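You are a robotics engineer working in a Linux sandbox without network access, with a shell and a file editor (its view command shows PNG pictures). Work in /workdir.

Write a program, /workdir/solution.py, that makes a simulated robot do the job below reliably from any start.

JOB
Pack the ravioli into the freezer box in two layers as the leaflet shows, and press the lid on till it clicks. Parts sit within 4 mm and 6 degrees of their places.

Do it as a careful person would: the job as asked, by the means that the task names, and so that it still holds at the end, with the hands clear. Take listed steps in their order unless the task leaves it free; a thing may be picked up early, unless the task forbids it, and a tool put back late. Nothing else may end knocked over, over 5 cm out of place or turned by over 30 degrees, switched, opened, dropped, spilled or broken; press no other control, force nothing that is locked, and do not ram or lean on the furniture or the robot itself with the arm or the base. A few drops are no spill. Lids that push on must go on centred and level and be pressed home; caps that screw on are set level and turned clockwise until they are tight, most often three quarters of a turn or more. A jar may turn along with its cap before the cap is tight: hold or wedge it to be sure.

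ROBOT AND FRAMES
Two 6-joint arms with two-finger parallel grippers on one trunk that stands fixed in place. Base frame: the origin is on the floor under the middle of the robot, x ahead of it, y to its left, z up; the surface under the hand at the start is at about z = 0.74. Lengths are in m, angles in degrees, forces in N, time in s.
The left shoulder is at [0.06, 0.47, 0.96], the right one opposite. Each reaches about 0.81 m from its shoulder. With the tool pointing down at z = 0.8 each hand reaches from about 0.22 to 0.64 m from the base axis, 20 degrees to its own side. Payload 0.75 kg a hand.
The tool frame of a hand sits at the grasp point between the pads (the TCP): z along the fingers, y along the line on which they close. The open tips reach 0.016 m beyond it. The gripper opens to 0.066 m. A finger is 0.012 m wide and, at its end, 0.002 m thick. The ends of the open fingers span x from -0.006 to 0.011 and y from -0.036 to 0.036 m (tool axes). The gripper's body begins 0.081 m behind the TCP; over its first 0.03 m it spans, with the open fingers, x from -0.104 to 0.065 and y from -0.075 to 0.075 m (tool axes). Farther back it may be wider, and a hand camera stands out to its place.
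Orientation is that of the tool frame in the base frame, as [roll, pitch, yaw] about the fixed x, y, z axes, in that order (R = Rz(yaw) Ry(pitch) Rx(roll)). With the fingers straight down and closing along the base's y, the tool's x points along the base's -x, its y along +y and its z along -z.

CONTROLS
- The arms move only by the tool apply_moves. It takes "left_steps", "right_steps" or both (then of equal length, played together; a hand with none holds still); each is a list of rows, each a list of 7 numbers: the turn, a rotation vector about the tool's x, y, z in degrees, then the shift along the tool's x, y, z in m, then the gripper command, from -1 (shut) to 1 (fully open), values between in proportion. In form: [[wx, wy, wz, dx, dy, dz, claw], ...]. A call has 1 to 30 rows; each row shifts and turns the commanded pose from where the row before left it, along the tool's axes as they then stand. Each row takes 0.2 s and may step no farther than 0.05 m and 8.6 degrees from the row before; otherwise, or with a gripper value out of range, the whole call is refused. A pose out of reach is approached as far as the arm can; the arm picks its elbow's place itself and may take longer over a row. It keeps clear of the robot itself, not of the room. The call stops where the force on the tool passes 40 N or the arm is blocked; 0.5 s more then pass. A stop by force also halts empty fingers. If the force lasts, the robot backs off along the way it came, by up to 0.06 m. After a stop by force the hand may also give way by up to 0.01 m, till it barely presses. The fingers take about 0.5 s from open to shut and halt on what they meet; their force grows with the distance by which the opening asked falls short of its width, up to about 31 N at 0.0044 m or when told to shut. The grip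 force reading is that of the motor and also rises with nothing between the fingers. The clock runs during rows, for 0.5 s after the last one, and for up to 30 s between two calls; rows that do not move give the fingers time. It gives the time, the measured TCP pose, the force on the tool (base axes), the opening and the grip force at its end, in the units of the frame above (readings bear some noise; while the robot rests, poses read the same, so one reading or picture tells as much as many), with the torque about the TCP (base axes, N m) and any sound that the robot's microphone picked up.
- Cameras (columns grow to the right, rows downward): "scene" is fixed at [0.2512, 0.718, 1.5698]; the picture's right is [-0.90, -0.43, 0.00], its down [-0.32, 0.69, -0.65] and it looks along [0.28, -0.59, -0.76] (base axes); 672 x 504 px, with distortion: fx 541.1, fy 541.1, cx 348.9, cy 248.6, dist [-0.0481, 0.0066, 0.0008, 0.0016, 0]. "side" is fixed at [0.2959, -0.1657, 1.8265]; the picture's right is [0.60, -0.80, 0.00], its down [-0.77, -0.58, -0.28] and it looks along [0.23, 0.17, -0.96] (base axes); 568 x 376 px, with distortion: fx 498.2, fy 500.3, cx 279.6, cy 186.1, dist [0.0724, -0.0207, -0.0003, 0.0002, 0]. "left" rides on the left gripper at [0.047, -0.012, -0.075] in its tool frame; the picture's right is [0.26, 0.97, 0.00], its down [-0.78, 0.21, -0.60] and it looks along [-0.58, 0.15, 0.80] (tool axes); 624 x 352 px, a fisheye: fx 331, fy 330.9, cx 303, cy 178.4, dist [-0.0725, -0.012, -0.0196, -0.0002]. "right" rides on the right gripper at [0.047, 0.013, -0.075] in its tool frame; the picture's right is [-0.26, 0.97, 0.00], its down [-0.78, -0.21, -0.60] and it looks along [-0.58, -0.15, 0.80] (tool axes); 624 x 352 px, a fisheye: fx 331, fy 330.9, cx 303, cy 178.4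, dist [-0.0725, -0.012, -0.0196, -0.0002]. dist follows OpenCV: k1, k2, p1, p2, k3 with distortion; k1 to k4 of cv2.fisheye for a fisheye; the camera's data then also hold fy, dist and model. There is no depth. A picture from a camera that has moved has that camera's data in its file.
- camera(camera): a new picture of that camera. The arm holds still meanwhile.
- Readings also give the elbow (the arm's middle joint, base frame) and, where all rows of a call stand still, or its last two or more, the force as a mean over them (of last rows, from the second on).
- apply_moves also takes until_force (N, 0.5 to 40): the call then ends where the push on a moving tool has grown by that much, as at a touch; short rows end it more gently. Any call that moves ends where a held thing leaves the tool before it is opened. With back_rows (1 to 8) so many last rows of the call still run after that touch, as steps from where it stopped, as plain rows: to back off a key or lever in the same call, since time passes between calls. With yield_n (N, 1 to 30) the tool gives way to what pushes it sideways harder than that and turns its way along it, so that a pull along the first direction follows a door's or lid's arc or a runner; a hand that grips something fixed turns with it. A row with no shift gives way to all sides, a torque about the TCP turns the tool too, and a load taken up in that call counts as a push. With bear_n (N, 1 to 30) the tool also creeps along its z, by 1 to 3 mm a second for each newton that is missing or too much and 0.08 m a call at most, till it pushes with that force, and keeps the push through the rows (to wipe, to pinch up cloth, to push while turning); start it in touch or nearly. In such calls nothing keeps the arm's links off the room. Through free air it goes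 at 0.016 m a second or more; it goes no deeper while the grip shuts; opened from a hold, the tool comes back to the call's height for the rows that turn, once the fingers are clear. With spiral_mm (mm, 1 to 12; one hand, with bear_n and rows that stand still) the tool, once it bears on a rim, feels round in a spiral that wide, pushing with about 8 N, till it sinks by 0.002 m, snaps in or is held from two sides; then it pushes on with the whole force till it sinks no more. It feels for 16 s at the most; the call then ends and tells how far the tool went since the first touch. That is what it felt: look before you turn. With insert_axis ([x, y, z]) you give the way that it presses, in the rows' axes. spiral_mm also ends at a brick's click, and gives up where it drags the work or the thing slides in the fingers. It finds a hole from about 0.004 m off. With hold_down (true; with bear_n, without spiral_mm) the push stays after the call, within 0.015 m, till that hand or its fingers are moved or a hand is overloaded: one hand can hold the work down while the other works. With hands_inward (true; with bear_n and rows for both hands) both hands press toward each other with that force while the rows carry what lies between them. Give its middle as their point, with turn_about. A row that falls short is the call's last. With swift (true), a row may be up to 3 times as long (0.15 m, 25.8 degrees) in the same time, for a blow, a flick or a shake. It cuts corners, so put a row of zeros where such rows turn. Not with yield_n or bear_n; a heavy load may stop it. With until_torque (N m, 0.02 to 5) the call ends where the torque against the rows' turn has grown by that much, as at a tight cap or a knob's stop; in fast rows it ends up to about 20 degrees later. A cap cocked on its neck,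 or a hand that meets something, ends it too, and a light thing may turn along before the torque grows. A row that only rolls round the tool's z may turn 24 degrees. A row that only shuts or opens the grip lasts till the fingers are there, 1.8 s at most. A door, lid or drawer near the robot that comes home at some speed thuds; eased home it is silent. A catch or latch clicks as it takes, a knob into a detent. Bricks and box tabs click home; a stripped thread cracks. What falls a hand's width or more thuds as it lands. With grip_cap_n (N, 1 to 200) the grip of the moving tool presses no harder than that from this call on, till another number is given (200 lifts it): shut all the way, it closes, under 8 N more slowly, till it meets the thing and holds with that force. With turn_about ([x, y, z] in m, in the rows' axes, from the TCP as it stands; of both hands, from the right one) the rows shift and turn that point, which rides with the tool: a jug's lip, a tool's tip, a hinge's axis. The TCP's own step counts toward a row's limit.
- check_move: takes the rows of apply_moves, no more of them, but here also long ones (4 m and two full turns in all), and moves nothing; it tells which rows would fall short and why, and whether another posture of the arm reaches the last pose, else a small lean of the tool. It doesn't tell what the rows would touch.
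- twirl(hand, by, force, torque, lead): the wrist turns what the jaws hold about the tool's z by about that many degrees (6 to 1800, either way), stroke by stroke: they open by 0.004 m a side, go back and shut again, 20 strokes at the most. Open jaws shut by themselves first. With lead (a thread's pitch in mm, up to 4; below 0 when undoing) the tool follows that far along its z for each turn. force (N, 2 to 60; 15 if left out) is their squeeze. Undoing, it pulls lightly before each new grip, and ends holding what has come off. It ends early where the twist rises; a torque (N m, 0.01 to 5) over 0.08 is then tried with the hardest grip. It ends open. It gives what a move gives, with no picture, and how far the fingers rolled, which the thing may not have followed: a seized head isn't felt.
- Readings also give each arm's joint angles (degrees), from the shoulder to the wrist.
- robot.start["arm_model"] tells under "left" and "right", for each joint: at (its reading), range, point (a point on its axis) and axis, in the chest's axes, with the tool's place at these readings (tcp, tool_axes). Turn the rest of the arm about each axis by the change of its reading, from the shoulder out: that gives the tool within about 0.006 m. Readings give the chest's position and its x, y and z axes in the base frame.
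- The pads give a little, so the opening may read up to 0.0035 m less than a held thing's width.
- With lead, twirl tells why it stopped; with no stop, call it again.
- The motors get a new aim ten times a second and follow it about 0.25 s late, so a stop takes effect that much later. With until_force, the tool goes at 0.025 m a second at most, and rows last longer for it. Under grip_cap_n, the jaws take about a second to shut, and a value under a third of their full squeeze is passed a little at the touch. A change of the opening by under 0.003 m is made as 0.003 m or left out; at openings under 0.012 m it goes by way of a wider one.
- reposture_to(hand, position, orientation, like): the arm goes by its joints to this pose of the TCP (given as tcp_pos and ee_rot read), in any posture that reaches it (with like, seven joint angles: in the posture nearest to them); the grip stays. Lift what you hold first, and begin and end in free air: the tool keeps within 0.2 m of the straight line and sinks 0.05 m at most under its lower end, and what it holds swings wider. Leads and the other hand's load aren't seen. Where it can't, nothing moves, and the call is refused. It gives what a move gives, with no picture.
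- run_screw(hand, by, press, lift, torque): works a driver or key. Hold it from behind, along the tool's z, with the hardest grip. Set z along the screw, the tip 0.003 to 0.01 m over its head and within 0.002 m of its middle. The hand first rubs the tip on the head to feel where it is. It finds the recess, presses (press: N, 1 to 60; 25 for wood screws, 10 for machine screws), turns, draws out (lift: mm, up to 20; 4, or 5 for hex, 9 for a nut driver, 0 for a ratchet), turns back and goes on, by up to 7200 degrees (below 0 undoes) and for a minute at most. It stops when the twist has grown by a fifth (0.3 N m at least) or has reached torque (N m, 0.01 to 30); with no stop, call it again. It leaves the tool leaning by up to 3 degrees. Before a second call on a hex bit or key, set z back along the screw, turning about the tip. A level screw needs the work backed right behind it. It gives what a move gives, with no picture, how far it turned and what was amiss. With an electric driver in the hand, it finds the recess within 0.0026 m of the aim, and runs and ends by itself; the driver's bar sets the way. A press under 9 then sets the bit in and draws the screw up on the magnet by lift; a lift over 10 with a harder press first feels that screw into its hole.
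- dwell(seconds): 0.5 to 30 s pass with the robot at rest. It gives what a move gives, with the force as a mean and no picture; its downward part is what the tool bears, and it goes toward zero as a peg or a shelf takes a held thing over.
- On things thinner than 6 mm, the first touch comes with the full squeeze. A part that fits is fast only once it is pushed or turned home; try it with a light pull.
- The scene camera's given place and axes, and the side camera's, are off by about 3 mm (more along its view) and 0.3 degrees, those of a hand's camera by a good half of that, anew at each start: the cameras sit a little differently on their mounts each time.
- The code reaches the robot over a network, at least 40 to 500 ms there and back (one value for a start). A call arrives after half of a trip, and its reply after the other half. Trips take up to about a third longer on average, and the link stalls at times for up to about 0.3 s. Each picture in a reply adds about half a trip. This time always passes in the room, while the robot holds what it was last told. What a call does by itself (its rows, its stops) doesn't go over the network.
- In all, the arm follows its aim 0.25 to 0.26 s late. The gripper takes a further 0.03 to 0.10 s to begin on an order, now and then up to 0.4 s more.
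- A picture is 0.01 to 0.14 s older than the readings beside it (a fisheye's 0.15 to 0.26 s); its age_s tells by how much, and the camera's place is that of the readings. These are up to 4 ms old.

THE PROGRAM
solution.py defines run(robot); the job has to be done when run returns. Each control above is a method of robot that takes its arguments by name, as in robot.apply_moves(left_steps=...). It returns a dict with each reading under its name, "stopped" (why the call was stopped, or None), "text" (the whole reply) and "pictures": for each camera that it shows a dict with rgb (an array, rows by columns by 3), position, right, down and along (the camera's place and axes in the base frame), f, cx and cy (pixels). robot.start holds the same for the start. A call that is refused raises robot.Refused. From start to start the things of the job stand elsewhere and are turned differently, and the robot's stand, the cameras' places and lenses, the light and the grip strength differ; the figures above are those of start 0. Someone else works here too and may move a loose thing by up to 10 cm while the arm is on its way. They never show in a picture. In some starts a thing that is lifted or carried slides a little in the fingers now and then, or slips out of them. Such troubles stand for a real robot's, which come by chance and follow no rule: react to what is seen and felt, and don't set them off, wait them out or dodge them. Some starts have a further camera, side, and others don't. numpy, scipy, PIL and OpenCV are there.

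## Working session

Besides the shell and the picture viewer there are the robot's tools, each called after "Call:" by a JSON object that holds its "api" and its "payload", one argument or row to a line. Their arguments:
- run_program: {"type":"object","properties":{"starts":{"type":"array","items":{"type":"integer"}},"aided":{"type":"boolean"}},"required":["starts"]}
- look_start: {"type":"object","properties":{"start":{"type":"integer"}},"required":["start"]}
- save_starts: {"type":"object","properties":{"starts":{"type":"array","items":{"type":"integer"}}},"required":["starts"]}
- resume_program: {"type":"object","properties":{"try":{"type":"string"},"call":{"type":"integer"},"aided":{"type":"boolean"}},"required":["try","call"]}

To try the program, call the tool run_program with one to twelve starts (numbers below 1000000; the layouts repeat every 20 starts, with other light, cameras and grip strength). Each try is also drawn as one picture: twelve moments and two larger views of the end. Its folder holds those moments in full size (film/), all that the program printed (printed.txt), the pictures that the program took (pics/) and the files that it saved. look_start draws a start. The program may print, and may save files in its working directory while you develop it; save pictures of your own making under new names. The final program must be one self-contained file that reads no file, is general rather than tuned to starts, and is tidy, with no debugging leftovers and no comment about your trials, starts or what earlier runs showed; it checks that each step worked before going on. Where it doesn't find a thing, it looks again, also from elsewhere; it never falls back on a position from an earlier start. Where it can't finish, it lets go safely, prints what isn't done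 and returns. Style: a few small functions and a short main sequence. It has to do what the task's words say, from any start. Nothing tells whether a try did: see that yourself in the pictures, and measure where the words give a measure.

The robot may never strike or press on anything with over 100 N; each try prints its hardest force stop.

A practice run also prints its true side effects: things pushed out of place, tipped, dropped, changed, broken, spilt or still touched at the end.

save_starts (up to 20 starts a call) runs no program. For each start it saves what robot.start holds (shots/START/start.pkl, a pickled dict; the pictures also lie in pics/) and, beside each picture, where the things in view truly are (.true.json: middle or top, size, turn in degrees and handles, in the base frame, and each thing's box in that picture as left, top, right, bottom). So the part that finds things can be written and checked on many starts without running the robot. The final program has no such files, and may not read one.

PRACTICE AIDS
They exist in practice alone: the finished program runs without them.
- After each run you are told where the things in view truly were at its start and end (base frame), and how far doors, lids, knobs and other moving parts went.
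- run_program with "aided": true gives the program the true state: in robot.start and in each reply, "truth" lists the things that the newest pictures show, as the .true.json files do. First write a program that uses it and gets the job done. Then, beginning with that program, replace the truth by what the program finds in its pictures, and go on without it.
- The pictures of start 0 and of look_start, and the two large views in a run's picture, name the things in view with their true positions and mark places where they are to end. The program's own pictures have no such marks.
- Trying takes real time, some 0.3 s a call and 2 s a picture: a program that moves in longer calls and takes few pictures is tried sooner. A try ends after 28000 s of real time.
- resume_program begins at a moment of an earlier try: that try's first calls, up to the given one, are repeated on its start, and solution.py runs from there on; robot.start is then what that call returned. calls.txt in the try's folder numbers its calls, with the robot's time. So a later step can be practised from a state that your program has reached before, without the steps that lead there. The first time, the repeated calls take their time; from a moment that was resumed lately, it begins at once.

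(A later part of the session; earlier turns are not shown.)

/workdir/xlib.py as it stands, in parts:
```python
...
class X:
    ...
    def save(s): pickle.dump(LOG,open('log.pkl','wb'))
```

```bash
cd /workdir && cat chk.py; head -c 600 end037.txt; echo; tail -150 runs/041_start252/calls.txt | cut -c1-170 | grep -v "^ *$" | head -150; ls runs/041_start252 runs/041_start252/pics | tail -70 | tr '\n' ' '
```

```text
import numpy as np, sys
# compact end truth: B box, L long, S short, H shelf, o/g/p ravioli, D lid;  x y z [yaw] in mm
def check(name, text):
    items=[s.split() for s in text.split(';')]
    B=[i for i in items if i[0]=='B'][0]; c=np.array(B[1:3],float); 
    yaws=[float(i[4]) for i in items if i[0] in 'BLH']; yaw=float(B[4])
    yaw+=np.mean([(y-yaw+90)%180-90 for y in yaws]); a=np.radians(yaw); R=np.array([[np.cos(a),-np.sin(a)],[np.sin(a),np.cos(a)]])
    out=[];worst=0;ang=0;zs=0
    for i in items:
        p=(np.array(i[1:3],float)-c)@R; k=i[0]
        if k=='B': continue
        P={'L':[(0,0)],'H':[(0,0)],'D':[(0,0)],'S':[(31,0),(-31,0)],'o':[(x,y) for x in(0,62,-62) for y in(32,-32)],'p':[(0,31.2),(0,-31.2)],'g':[(x,y) for x in(61.3,-61.3) for y in(31.2,-31.2)]}[k]
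        d=min(np.linalg.norm(p-q) for q in P); worst=max(worst,d); out.append(f'{k}{d:.1f}')
        zs=max(zs,abs(float(i[3])-{'L':767,'S':767,'H':791,'D':812,'o':765,'p':790,'g':790}[k]))
        if len(i)>4: ang=max(ang,abs((float(i[4])-yaw-(90 if k=='S' else 0)+90)%180-90))
    print(name,' '.join(out),f'| worst {worst:.1f} mm, {ang:.1f} deg, dz {zs:.0f}')
for line in open(sys.argv[1]):
    if line.strip(): check(*line.strip().split(':'))
231:B 494 -341 779 91;L 494 -341 767 -89;S 494 -372 767 -179;S 493 -310 767 -179;H 494 -341 791 -88;o 524 -278 765;o 463 -341 765;o 525 -342 765;o 526 -403 765;o 460 -280 765;o 462 -404 765;g 523 -279 790;p 462 -341 790;g 462 -403 790;g 461 -281 790;p 524 -340 790
236:B 504 -316 779 -91;L 504 -316 767 -91;S 504 -285 767 179;S 503 -347 767 179;H 504 -315 791 -91;o 471 -315 765;o 470 -379 765;o 535 -378 765;o 472 -253 765;o 535 -317 765;o 538 -253 765;g 534 -379 790;p 534 -317 790;g 535 -254 790;g 470 -377 790;p 472 -316 790
237:B 499 -345 779 91;L 498 -345 767 -89;S 498 -315 767 -179;S 498 -377
726 1331.2 s apply_moves
727 1332.6 s apply_moves
728 1334.3 s apply_moves
729 1334.7 s camera
730 1339.2 s apply_moves
731 1339.7 s camera
732 1342.7 s apply_moves
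733 1343.2 s camera
734 1347.2 s apply_moves
735 1347.7 s camera
736 1349.1 s apply_moves
737 1350.5 s apply_moves
738 1357.3 s apply_moves
739 1358.7 s apply_moves
740 1359.6 s apply_moves
741 1365.2 s apply_moves
742 1365.7 s camera
743 1368.7 s apply_moves
744 1369.1 s camera
745 1374.2 s apply_moves
746 1374.7 s camera
747 1379.4 s apply_moves
748 1380.6 s apply_moves
749 1382.9 s apply_moves
750 1384.4 s apply_moves
751 1385.2 s apply_moves
752 1387.9 s apply_moves
753 1388.4 s camera
754 1395.5 s apply_moves
755 1395.9 s camera
756 1401.2 s apply_moves
757 1401.6 s camera
758 1406.4 s apply_moves
759 1406.8 s camera
760 1410.6 s apply_moves
761 1411.0 s camera
762 1413.8 s apply_moves
763 1414.2 s camera
764 1421.2 s apply_moves
765 1422.8 s apply_moves
766 1423.3 s camera
767 1424.4 s apply_moves
768 1431.1 s apply_moves
769 1431.5 s camera
770 1438.6 s apply_moves
771 1439.0 s camera
772 1444.3 s apply_moves
773 1444.8 s camera
774 1449.6 s apply_moves
775 1450.1 s camera
776 1453.8 s apply_moves
777 1454.3 s camera
778 1457.1 s apply_moves
779 1457.5 s camera
780 1464.5 s apply_moves
781 1466.2 s apply_moves
782 1466.6 s camera
783 1467.8 s apply_moves
784 1474.5 s apply_moves
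785 1474.9 s camera
786 1482.1 s apply_moves
787 1482.5 s camera
788 1487.8 s apply_moves
789 1488.3 s camera
790 1493.1 s apply_moves
791 1493.6 s camera
792 1497.3 s apply_moves
793 1497.8 s camera
794 1502.6 s apply_moves
795 1503.0 s camera
796 1505.6 s apply_moves
797 1506.0 s camera
798 1507.2 s apply_moves
799 1509.4 s apply_moves
800 1509.9 s camera
801 1511.3 s apply_moves
802 1518.0 s apply_moves
803 1519.6 s apply_moves
804 1520.0 s camera
805 1526.6 s apply_moves
806 1527.1 s camera
807 1533.6 s apply_moves
808 1534.1 s camera
809 1540.1 s apply_moves
810 1540.5 s camera
811 1547.2 s apply_moves
812 1547.6 s camera
813 1554.3 s apply_moves
814 1554.8 s camera
815 1556.0 s apply_moves
816 1557.7 s apply_moves
817 1558.8 s apply_moves
818 1561.6 s apply_moves
819 1562.7 s apply_moves
820 1563.1 s camera
821 1564.6 s apply_moves
822 1571.3 s apply_moves
823 1572.8 s apply_moves
824 1573.3 s camera
825 1579.9 s apply_moves
826 1580.3 s camera
827 1586.8 s apply_moves
828 1587.3 s camera
829 1593.2 s apply_moves
830 1593.7 s camera
831 1599.5 s apply_moves
832 1600.0 s camera
833 1605.1 s apply_moves
834 1605.6 s camera
835 1606.9 s apply_moves
836 1608.1 s apply_moves
837 1609.2 s apply_moves
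838 1612.7 s apply_moves
839 1614.0 s apply_moves
840 1614.5 s camera
841 1616.5 s apply_moves
842 1617.0 s camera
843 1620.0 s apply_moves
844 1620.4 s camera
845 1625.2 s apply_moves
846 1625.6 s camera
847 1629.4 s apply_moves
848 1629.8 s camera
849 1634.4 s apply_moves
850 1634.9 s camera
851 1637.0 s apply_moves
852 1637.5 s camera
853 1638.7 s apply_moves
854 1641.3 s apply_moves
855 1641.8 s camera
856 1643.4 s apply_moves
857 1650.2 s apply_moves
858 1651.6 s apply_moves
859 1652.0 s camera
860 1658.6 s apply_moves
861 1659.0 s camera
862 1665.6 s apply_moves
863 1666.0 s camera
864 1672.0 s apply_moves
865 1672.6 s camera
866 1677.8 s apply_moves
867 1678.3 s camera
868 1683.6 s apply_moves
869 1684.1 s camera
870 1685.3 s apply_moves
871 1687.2 s apply_moves
872 1688.3 s apply_moves
873 1689.4 s apply_moves
874 1691.3 s apply_moves
875 1692.3 s apply_moves
848_right.json 848_right.png 850_right.json 850_right.png 852_right.json 852_right.png 854_right.json 854_right.png 856_right.json 856_right.png 858_right.json 858_right.png 860_right.json 860_right.png 863_right.json 863_right.png 867_left.json 867_left.png 869_left.json 869_left.png 872_left.json 872_left.png 874_left.json 874_left.png 876_left.json 876_left.png 878_left.json 878_left.png 884_right.json 884_right.png 888_left.json 888_left.png 890_left.json 890_left.png 892_left.json 892_left.png 894_left.json 894_left.png 896_left.json 896_left.png 898_left.json 898_left.png 904_right.json 904_right.png 907_right.json 907_right.png 909_right.json 909_right.png 911_right.json 911_right.png 913_right.json 913_right.png 915_right.json 915_right.png 917_right.json 917_right.png 920_right.json 920_right.png 924_left.json 924_left.png 926_left.json 926_left.png 928_left.json 928_left.png 930_left.json 930_left.png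 932_left.json 932_left.png 934_left.json 934_left.png 
```

View /workdir/runs/041_start252/film.png

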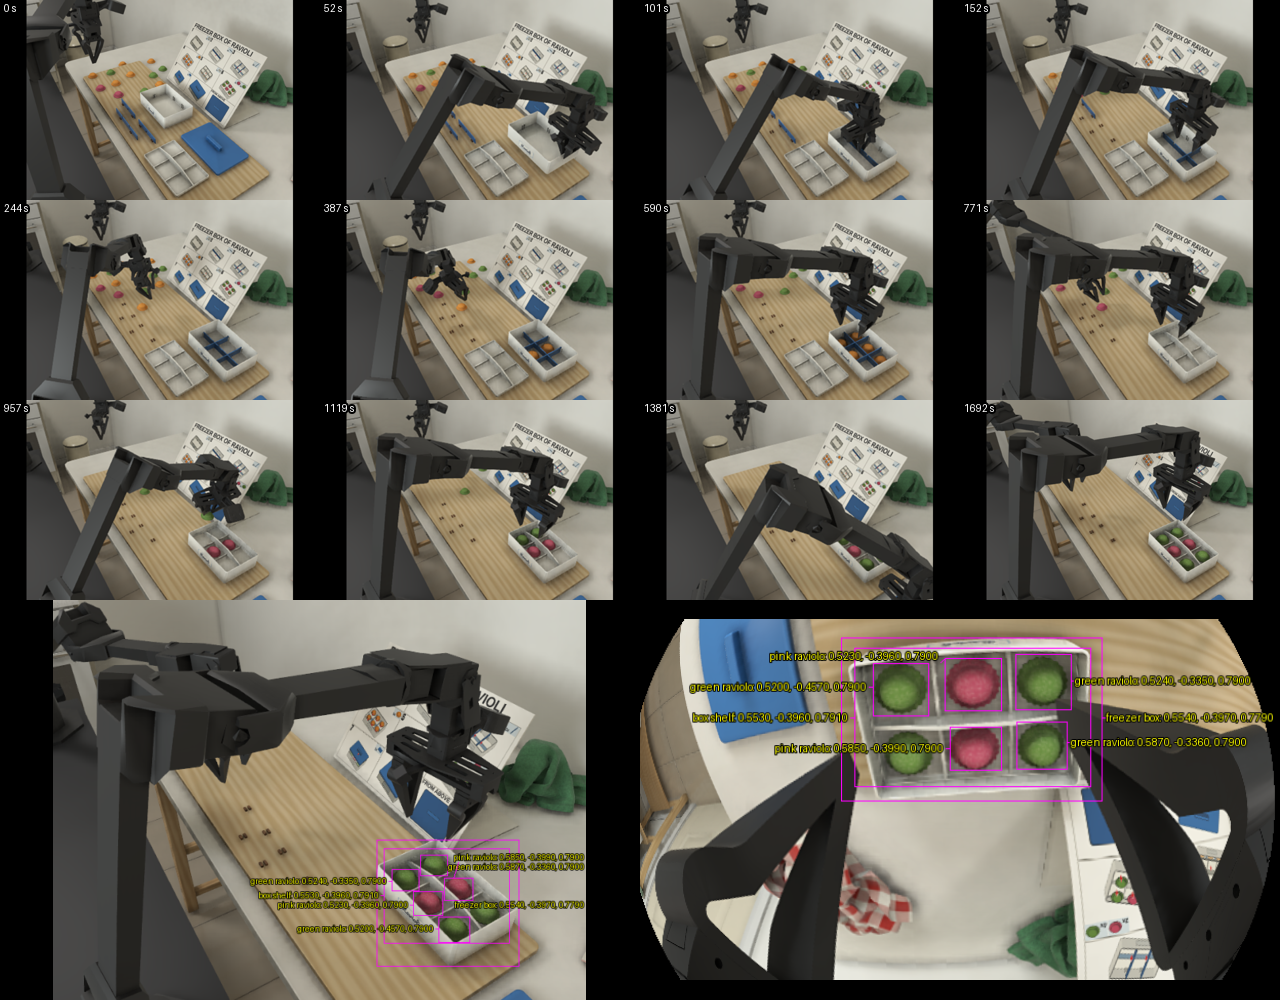

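```bash
cd /workdir && cat runs/041_start252/printed.txt | tail -12; sed -n '/^class Thing/,/^class Part/p' solution.py; sed -n '/^def spot/,/^def pick/p' solution.py; python - <<'E'
from PIL import Image, ImageDraw
import glob
fs=sorted(glob.glob('runs/041_start252/pics/*.png'))
i0=[i for i,f in enumerate(fs) if int(f.split('/')[-1].split('_')[0])>=765][0]
sel=fs[i0:i0+36]
W=Image.new('RGB',(416*6,235*6))
for i,f in enumerate(sel):
    im=Image.open(f).convert('RGB').resize((416,235)); ImageDraw.Draw(im).text((4,4),f.split('/')[-1],fill=(255,0,0))
    W.paste(im,((i%6)*416,(i//6)*235))
W.resize((1996,1128)).save('/tmp/a.png')
E
```

```text
the green raviolo slipped out of the fingers
the lid slipped out of the fingers
the lid does not go down
the lid slipped out of the fingers
the pink raviolo was not found
the pink raviolo was not found
the pink raviolo was not found
the pink raviolo was not found
the pink raviolo was not found
the pink raviolo was not found
the pink raviolo was not found
Not done: lid
class Thing:
    """A thing of the job, with the pose where an arm has seen it last, and how far from there to search."""

    def __init__(self, arm, shape, pose, span=0.15):
        self.arm, self.shape, self.span, self.failed_grasps, self.dropped = arm, shape, span, [], False
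        self.slot = np.s_[12:18] if shape is BOX else np.s_[18:24]
        self.put(pose)

    def floor(self, pose):
        return BOARD_Z if inset(self.arm, pose) > 0 else TABLE_Z

    def lies_flat(self, pose):
        return inset(self.arm, pose) > (0.03 if self.shape.round else 0)

    @property
    def base(self):
        """The frame that grasps are given in. A round thing's tilt is too unsure to be followed."""
        return upright(self.pose) if self.shape.round else self.pose

    def may_be_at(self, pose):
        return True

    def put(self, pose, arm=None):
        """Note that the thing is now about here, and which arm is to see to it."""
        self.arm, self.seen, self.vagueness = arm or self.arm, False, np.inf
        self.pose, self.arm.covariance = self.afresh(pose)

    def afresh(self, pose):
        """The resting pose and the filter's covariance if the thing has newly come about here."""
        rest, covariance = frame((*pose[:2, 3], self.floor(pose)), yaw_of(pose)), self.arm.covariance.copy()
        height, roll, pitch = ((0.6, 0.15, 0.15) if self.lies_flat(pose) and not self.dropped else
                               (6, 12, 12) if self.shape.round else (20, 5, 15) if self.dropped else (6, 2, 3))
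        axes = block_diag(rest[:3, :3], rest[:3, :3])
        covariance[self.slot] = covariance[:, self.slot] = 0
        covariance[self.slot, self.slot] = axes @ doubt((12, 12, height), (roll, pitch, 5)) @ axes.T
        return rest, covariance

    def shaken(self):
        """The filter's covariance if the thing has been bumped."""
        covariance, tippy = self.arm.covariance.copy(), self.shape.round
        covariance[self.slot, self.slot] += doubt((4, 4, 2), (8, 8, 2)) if tippy else doubt((4, 4, 0), (0, 0, 2))
        return covariance

    def spot(self, view, span, turns):
        """Measure the thing where it was, or else within the span. Tells whether it is seen."""
        arm, tries, unsure = self.arm, [], 0 if self.seen else 0.12
        others = filter(self.may_be_at, candidates(view, self.shape, self.afresh(self.pose)[0], span, turns))
        in_place = [(self.pose, arm.covariance, unsure), (self.pose, self.shaken(), unsure + 0.06)]
        elsewhere = ((*self.afresh(other), 0.15) for other in islice(others, 8))
        for guess, covariance, handicap in chain(in_place, elsewhere):
            slopes = np.c_[-arm.slopes(guess[:3, 3]), np.eye(24)[self.slot, 12:]]
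            prior = slopes @ covariance @ slopes.T + (doubt(2.5, 0.8) if arm.blinkered else doubt(0.3, 0.2))
            found = fit(view, self.shape, guess, prior)
            likely = found.change[:3] @ inv(prior[:3, :3]) @ found.change[:3] < 16 and self.may_be_at(found.pose)
            if likely and found.share > 0.28 + 2.2 * handicap and norm((found.pose - self.pose)[:2, 3]) < 1.3 * span[0]:
                gain = covariance @ slopes.T @ inv(prior)
                tries.append((found.share - handicap, guess, gain @ found.change, np.trace(found.doubt[:2, :2]) ** 0.5,
                              covariance - gain @ (prior - found.doubt) @ gain.T))
                if tries[-1][0] > 0.72:
                    break
        if tries:
            _, guess, change, self.vagueness, arm.covariance = max(tries, key=lambda entry: entry[0])
            self.pose, self.seen, arm.errors = nudged(guess, change[self.slot]), True, arm.errors + change[:12]
        return bool(tries)


class Part(Thing):
```

View /tmp/a.png

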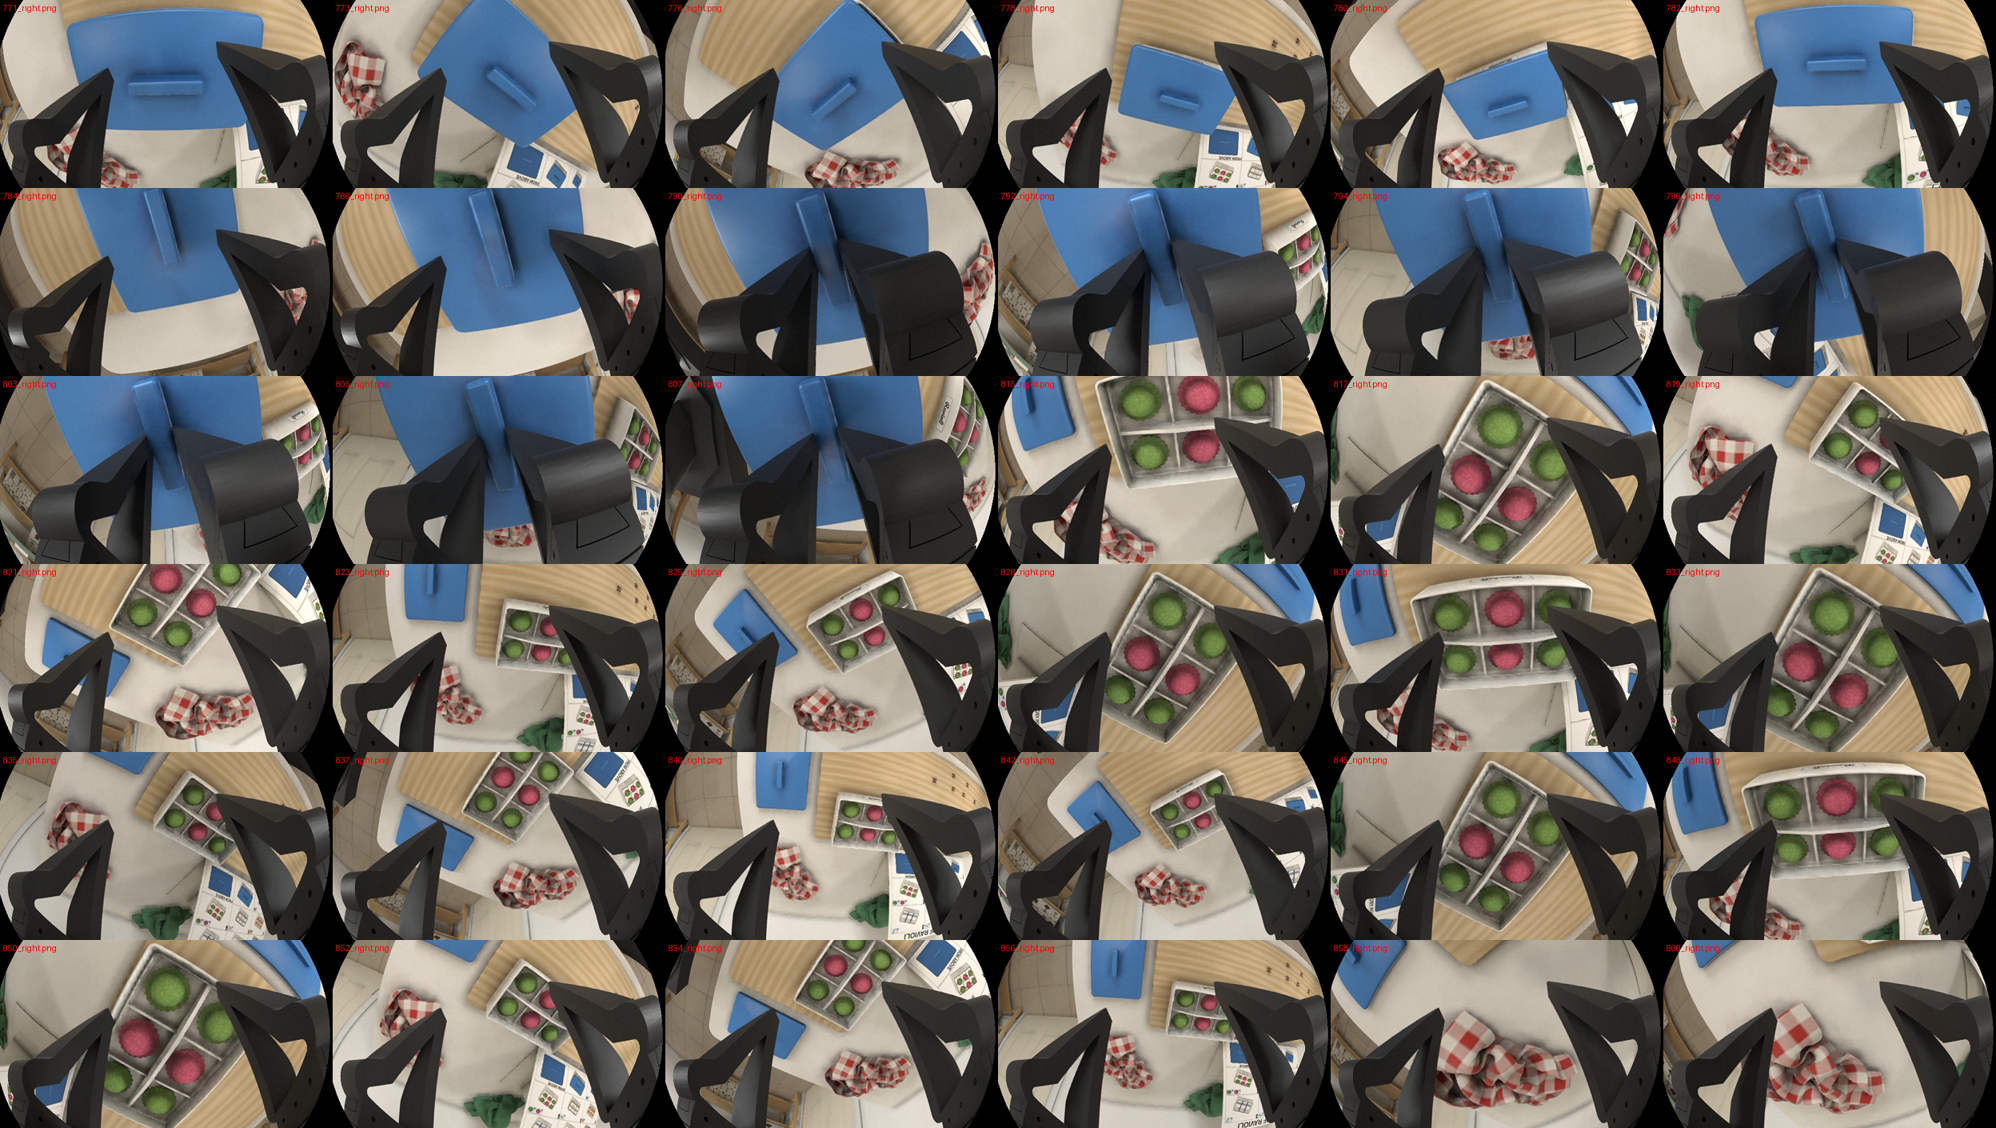

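```bash
cd /workdir && cat > end041.txt <<'E'
246:B 488 -281 779 -91;L 488 -282 767 -91;S 489 -250 767 179;S 487 -313 767 179;H 487 -283 791 -91;o 521 -283 765;o 518 -345 765;o 521 -220 765;o 453 -345 765;o 455 -280 765;g 458 -220 790;p 457 -281 790;g 522 -222 790;g 517 -345 790;p 519 -283 790;g 454 -343 790
247:B 501 -387 779 -91;L 501 -387 767 -91;S 502 -356 767 179;S 500 -418 767 179;H 500 -388 791 -91;o 533 -388 765;o 532 -450 765;o 470 -326 765;o 469 -387 765;o 468 -451 765;o 534 -325 765;g 533 -327 790;p 470 -387 790;g 471 -327 790;g 469 -449 790;p 531 -389 790
248:B 499 -346 779 88;L 499 -346 767 -92;S 500 -316 767 178;S 497 -378 767 178;H 498 -347 791 -92;o 467 -283 765;o 529 -410 765;o 466 -345 765;o 530 -347 765;o 465 -408 765;g 470 -285 790;p 467 -347 790;g 532 -285 790;g 465 -407 790;p 530 -346 790;g 528 -409 790
249:B 555 -307 779 -92;L 555 -307 767 -92;S 555 -277 767 179;S 553 -339 767 178;H 554 -308 791 -91;o 522 -307 765;o 520 -370 765;o 584 -371 765;o 525 -244 765;o 586 -309 765;o 589 -246 765;g 523 -368 790;p 585 -311 790;g 588 -249 790;g 584 -370 790;p 524 -307 790
251:B 495 -343 779 90;L 495 -343 767 -90;S 494 -312 767 -180;S 495 -375 767 -180;H 494 -343 791 -89;o 463 -406 765;o 526 -344 765;o 463 -344 765;o 463 -282 765;o 525 -407 765;o 526 -282 765;g 463 -404 790;p 525 -345 790;g 526 -284 790;p 463 -344 790;g 464 -284 790
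252:B 554 -397 779 -91;L 553 -397 767 -91;S 554 -365 767 179;S 552 -427 767 179;H 553 -396 791 -91;o 521 -396 765;o 520 -458 765;o 522 -333 765;o 588 -335 765;o 586 -398 765;o 585 -460 765;g 587 -336 790;p 585 -399 790;g 524 -335 790;g 520 -457 790;p 523 -396 790
253:B 512 -392 779 -90;L 512 -392 767 -90;S 512 -361 767 180;S 511 -423 767 180;H 511 -391 791 -90;o 481 -455 765;o 544 -330 765;o 480 -330 765;o 543 -392 765;o 543 -454 765;g 543 -330 790;p 481 -392 790;g 544 -453 790;g 482 -331 790;p 543 -392 790;g 481 -454 790
254:B 503 -399 779 -91;L 503 -399 767 -91;S 503 -368 767 179;S 502 -430 767 178;H 502 -400 791 -91;o 470 -462 765;o 533 -463 765;o 471 -398 765;o 536 -337 765;o 535 -401 765;g 532 -462 790;p 534 -400 790;g 474 -338 790;g 536 -339 790;p 472 -399 790;g 471 -461 790
255:B 536 -337 779 91;L 536 -337 767 -89;S 536 -306 767 -179;H 535 -337 791 -89;o 566 -274 765;o 503 -275 765;o 567 -338 765;o 568 -399 765;o 504 -339 765;o 506 -400 765;g 566 -398 790;p 565 -335 790;g 506 -398 790;g 564 -276 790;p 505 -338 790;g 503 -279 790
256:B 509 -306 779 -91;L 508 -306 767 -91;S 507 -337 767 179;H 508 -306 791 -91;o 477 -306 765;o 474 -367 765;o 539 -370 765;o 478 -243 765;o 539 -306 765;o 543 -246 765;g 476 -366 790;p 538 -307 790;g 541 -246 790;g 537 -368 790;p 477 -306 790;g 479 -246 790
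257:B 500 -351 779 89;L 499 -351 767 -91;S 499 -382 767 179;S 499 -320 767 179;H 499 -351 791 -91;o 530 -416 765;o 532 -351 765;o 467 -413 765;o 531 -290 765;p 468 -351 790;g 530 -413 790;g 530 -289 790;p 532 -352 790;g 468 -412 790;D 500 -351 812 89
258:B 566 -256 779 -90;L 565 -257 767 -90;S 565 -225 767 -180;S 565 -288 767 -180;H 565 -257 791 -90;o 598 -192 765;o 598 -257 765;o 532 -194 765;o 595 -319 765;o 531 -322 765;o 530 -257 765;g 597 -318 790;p 535 -258 790;g 597 -195 790;g 535 -317 790;p 596 -257 790
E
python chk.py end041.txt; sed -n '/^def look(/,/^def pick/p' solution.py; sed -n '/^def take/,/^def release/p' solution.py; cat probe238.py | head -40; ls runs/041_start252/pics | grep png | sed -n '195,235p' | tr '\n' ' '
```

```text
246 L1.0 S0.5 S1.1 H2.2 o1.8 o1.7 o0.4 o3.2 o1.1 g0.8 p0.6 g2.5 g2.4 p1.5 g2.1 | worst 3.2 mm, 0.0 deg, dz 0
247 L0.0 S0.5 S0.5 H1.4 o0.4 o0.5 o1.6 o0.6 o2.6 o0.6 g0.8 p0.6 g1.8 g1.3 p1.9 | worst 2.6 mm, 0.0 deg, dz 0
248 L0.0 S1.0 S1.4 H1.4 o2.2 o0.9 o1.0 o1.0 o1.2 g1.4 p2.2 g0.9 g1.1 p1.1 g0.6 | worst 2.2 mm, 0.0 deg, dz 0
249 L0.0 S1.3 S1.5 H1.4 o1.4 o2.3 o1.6 o0.2 o1.5 o0.2 g1.2 p3.3 g2.4 g0.9 p0.9 | worst 3.3 mm, 0.7 deg, dz 0
251 L0.0 S0.8 S1.0 H1.0 o0.9 o1.6 o0.8 o0.9 o3.2 o1.3 g1.3 p2.5 g2.5 p1.1 g2.2 | worst 3.2 mm, 0.7 deg, dz 0
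252 L1.0 S1.1 S1.8 H1.4 o1.1 o1.0 o1.8 o1.1 o0.4 o0.5 g0.8 p1.5 g0.2 g1.9 p0.5 | worst 1.9 mm, 0.0 deg, dz 0
253 L0.0 S0.0 S1.0 H1.4 o1.4 o0.0 o0.0 o1.0 o1.0 g0.7 p0.2 g0.9 g1.2 p0.2 g0.7 | worst 1.4 mm, 0.0 deg, dz 0
254 L0.0 S0.5 S0.5 H1.4 o1.6 o1.7 o0.4 o0.6 o1.4 g1.6 p0.5 g1.4 g1.0 p0.6 g1.3 | worst 1.7 mm, 1.0 deg, dz 0
255 L0.0 S0.5 H1.0 o1.0 o0.6 o1.8 o1.2 o1.4 o1.0 g2.3 p2.6 g0.8 g2.3 p0.5 g2.8 | worst 2.8 mm, 0.0 deg, dz 0
256 L1.0 S1.5 H1.0 o0.6 o2.0 o1.7 o0.5 o2.1 o1.7 g1.0 p2.2 g0.8 g2.1 p1.0 g1.8 | worst 2.2 mm, 0.0 deg, dz 0
257 L1.0 S0.5 S1.5 H1.0 o2.6 o0.6 o0.6 o2.1 p1.0 g0.2 g2.6 p0.9 g0.4 D0.0 | worst 2.6 mm, 0.0 deg, dz 0
258 L1.4 S1.0 S1.4 H1.4 o2.0 o1.0 o2.0 o3.2 o5.0 o4.1 g0.7 p2.0 g0.4 g0.4 p1.6 | worst 5.0 mm, 0.0 deg, dz 0
def look(arm):
    """A view from the hand. What the hand holds is measured in it, and then left out."""
    view = arm.view()
    if arm.load:
        camera, view.pose, reach = view.pose, inv(arm.pose) @ view.pose, lever(arm.held[:3, 3])
        firm, slid = (fit(view, arm.load.shape, arm.held, reach @ spread @ reach.T)
                      for spread in (doubt((0.8, 0.3, 0.6), (0.2, 0.5, 0.2)), doubt((4, 0.5, 4), (0.5, 8, 0.5))))
        arm.held, view.pose = (slid if slid.share > max(firm.share + 0.08, 0.35) else firm).pose, camera
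        view.hide(arm.load.shape, arm.pose @ arm.held)
    return view


def look_at(arm, *things):
    """Measure anew things that should still be where they were."""
    view = look(arm)
    for thing in things:
        if not thing.spot(view, 0.55 * thing.shape.size[:2] + 0.01, range(-12, 13, 4)):
            raise Trouble(f"the {thing.shape.name} is not where it was")


def survey(arm, place, swing=0, distance=0.17, back=0.0):
    """Go where the hand's camera overlooks a place: ahead of it, or beside a broad thing that it holds."""
    aside, line = (-25, (-0.13, 0.26, 0.16)) if arm.blinkered else (0, (-0.42 * distance - back, 0, 0.9 * distance))
    sight = hand_at((0, 0, 0), bearing(place[:3, 3] - arm.shoulder) + aside + swing)
    arm.travel(frame(place[:3, 3] - sight[:3, :3] @ line) @ sight)


def overlook(arm, thing, swing=0, farther=0.0):
    """Survey a thing; a thin one across its length, at its nearer end; a raviolo in a cell first from above."""
    place = thing.pose
    if thing.shape.round and thing.inside(place) and not swing:
        arm.travel(raised(thing.base @ cell_grasp(arm, thing), 0.065 + farther))
        return
    if thing.shape.thin:
        place = place @ frame((np.sign(apply(inv(place), arm.shoulder)[0]) * (thing.shape.size[0] / 2 - 0.04), 0, 0))
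        swing += np.clip(wrap(yaw_of(place) + 90 - bearing(place[:3, 3] - arm.shoulder), 180), -45, 45)
    survey(arm, place, swing, 0.11 + 0.4 * thing.span + farther, 0.6 * farther)


def find(arm, thing, again=True):
    """Search around where a thing was seen last, from several sides if need be."""
    if again:
        thing.put(thing.pose, arm)
    for swing, wider in ((0, 0), (45, 0.03), (-45, 0.03), (20, 0.1), (-20, 0.1), (0, 0.03)):
        farther = 0 if thing.seen else wider
        overlook(arm, thing, swing, farther)
        if thing.spot(look(arm), (thing.span + farther,) * 2, range(-90, 90, 6)):
            thing.span = min(thing.span, 0.15)
            if thing.vagueness < 0.003:
                return
    thing.span = 0.3
    raise Trouble(f"the {thing.shape.name} was not found")


def approach(arm, thing, stance):
    """Bring the hand to a stance, given in the thing's frame, till it sees the thing where it expects it."""
    for _ in range(4):
        before = thing.pose
        if arm.strain(thing.base @ stance) > 1.2:
            raise Trouble(f"the {thing.shape.name} is out of reach")
        arm.travel(thing.base @ stance)
        look_at(arm, thing)
        if gap(thing.shape, before, thing.pose) < 0.012:
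            return
    raise Trouble(f"the {thing.shape.name} could not be located")


def easiest(arm, options):
    """Of (cost, poses, choice) options, the choice that is cheap and whose poses the arm reaches well."""
    def total(option):
        strain = arm.strain(*option[1])
        return option[0] + strain ** 2 + 100 * max(strain - 1, 0)
    return min(options, key=total)[2]


def rib_grasps(height, offsets=(0,), leans=range(-15, 31, 5)):
    """Costs and poses of the hand on an upright rib along the x of a thing."""
    return [(abs(lean) / 20, frame(yaw=end) @ hand_at((offset, 0, height), 0, lean))
            for offset, end, lean in product(offsets, (0, 180), leans)]


def reaches(arm, thing, grasps):
    return min(arm.strain(thing.base @ grasp) for _, grasp in grasps) <= 1


def choose_grasp(arm, thing, grasps, goals=None):
    """A cheap grasp, unlike those that failed, with which the hand also gets the thing to one of the goals."""
    pose = thing.base
    grasps = [(cost + sum(norm(grasp - old) < 0.4 for old in thing.failed_grasps), grasp) for cost, grasp in grasps]
    return easiest(arm, [(cost + half_turns(pose, goal), [pose @ grasp, goal @ grasp], grasp)
                         for (cost, grasp), goal in product(grasps, goals or [pose])])


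def pick(arm, thing, grasps, goals=None):
def take(arm, part, grasps):
    """Have a part in hand so that the hand also reaches its place. Gives that place, either way round."""
    box, places = part.box, [part.place @ frame(yaw=yaw) for yaw in (0, 180)]
    if not arm.load:
        pick(arm, part, grasps, [box.pose @ place for place in places])
        lift(arm)
    if arm.blinkered:
        find(arm, box, again=False)
    hands, now = [box.pose @ place @ inv(arm.held) for place in places], arm.twist(arm.pose)
    return easiest(arm, [(abs(arm.twist(hand) - now) / 360, [hand], place) for hand, place in zip(hands, places)])


def lower(arm, *goals, margin=0.004, speed=0.02, **options):
    """Go slowly down through the poses, and feel that nothing holds the part up."""
    arm.move(*goals, speed=speed, **options)
    if (arm.pose - goals[-1])[2, 3] > margin:
        raise Trouble(f"the {arm.load.shape.name} does not go down")


def release(arm, part, room, rise):
import numpy as np
from scipy.spatial.transform import Rotation as Ro
def tell(robot,tag,r):
    print('==',tag,r['right_tcp_pos'],r['right_ee_rot'],r['right_force'],r.get('stopped'))
    T=robot.camera(camera='right')['truth']+robot.camera(camera='scene')['truth']; seen=set()
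    B=[t for t in T if t['name']=='freezer box'][0]; c=np.array(B['centre']); out=[]
    for t in T:
        k=(t['name'],tuple(t['centre']))
        if k in seen: continue
        seen.add(k); d=((np.array(t['centre'])-c)*1000).round().astype(int)
        if t['name'] in('freezer box','box shelf'): print('  ',t['name'],t['centre'],d,t['yaw'],'tilt',t['tilt'],t['foot_top_z'])
        elif 'orange' in t['name']: out.append(f'{d[0]},{d[1]},{d[2]}')
    print('   orange',sorted(out))
def go(robot,r,dz,n,**o):
    R=Ro.from_euler('xyz',r['right_ee_rot'],degrees=True).as_matrix()
    return robot.apply_moves(right_steps=[[0,0,0,*map(float,R.T@[0,0,dz]),-1]]*n,**o)
def run(robot):
    r=robot.start; tell(robot,'start',r)
    r=go(robot,r,-0.004,3,until_force=12); tell(robot,'down',r)
    r=go(robot,r,0.01,2); tell(robot,'up',r)
    r=go(robot,r,0.01,3); tell(robot,'up',r)
764_right.png 771_right.png 773_right.png 776_right.png 778_right.png 780_right.png 782_right.png 784_right.png 786_right.png 790_right.png 792_right.png 794_right.png 796_right.png 803_right.png 805_right.png 807_right.png 815_right.png 817_right.png 819_right.png 821_right.png 823_right.png 825_right.png 828_right.png 831_right.png 833_right.png 835_right.png 837_right.png 840_right.png 842_right.png 845_right.png 848_right.png 850_right.png 852_right.png 854_right.png 856_right.png 858_right.png 860_right.png 863_right.png 867_left.png 869_left.png 872_left.png 
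```

```bash
cd /workdir; nproc; for d in runs/041_start2*; do echo $d $(wc -l < $d/calls.txt) $(stat -c %y $d/calls.txt | cut -c12-19) $(stat -c %y $(ls $d/pics/*.png | head -1) | cut -c12-19) $(stat -c %y $(ls $d/pics/*.png | tail -1) | cut -c12-19) $(stat -c %y $d/film.png | cut -c12-19); done; grep -n "^TOLERANCE" solution.py; cat final.sh; grep -n "regroup\|attempt(\|plan(" src/*.py
```

```text
2
runs/041_start246 701 00:00:00 00:00:00 00:00:00 00:00:00
runs/041_start247 721 00:00:00 00:00:00 00:00:00 00:00:00
runs/041_start248 716 00:00:00 00:00:00 00:00:00 00:00:00
runs/041_start249 750 00:00:00 00:00:00 00:00:00 00:00:00
runs/041_start251 750 00:00:00 00:00:00 00:00:00 00:00:00
runs/041_start252 875 00:00:00 00:00:00 00:00:00 00:00:00
runs/041_start253 700 00:00:00 00:00:00 00:00:00 00:00:00
runs/041_start254 763 00:00:00 00:00:00 00:00:00 00:00:00
runs/041_start255 749 00:00:00 00:00:00 00:00:00 00:00:00
runs/041_start256 730 00:00:00 00:00:00 00:00:00 00:00:00
runs/041_start257 726 00:00:00 00:00:00 00:00:00 00:00:00
runs/041_start258 802 00:00:00 00:00:00 00:00:00 00:00:00
527:TOLERANCE = 0.0035  # the most that a part may be seen off its place
#!/bin/sh
# builds the final solution.py from src/, without the development hooks
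cd /workdir
{ cat head.txt; cat src/a_geo.py src/b_vis.py src/c_arm.py src/d_skill.py src/e_job.py src/f_main.py; } \
 | grep -v -E '^\s*(note\(|mark\(name\)|inbox\(\))' | sed 's/if wanted(name) and not attempt/if not attempt/' \
 | python3 -c "import sys; sys.stdout.write(sys.stdin.read().rstrip()+'\n')" > solution.py
python3 -m py_compile solution.py && grep -n -E 'note\(|wanted|mark\(|inbox|_Dev|show\(' solution.py; wc solution.py
src/f_main.py:6:def plan(left, right):
src/f_main.py:43:def regroup(left, right, box):
src/f_main.py:54:def attempt(arms, box, step, *arguments):
src/f_main.py:59:                regroup(*arms, box)
src/f_main.py:82:    box, steps = plan(*arms)
src/f_main.py:84:        if wanted(name) and not attempt(arms, box, *step):
```

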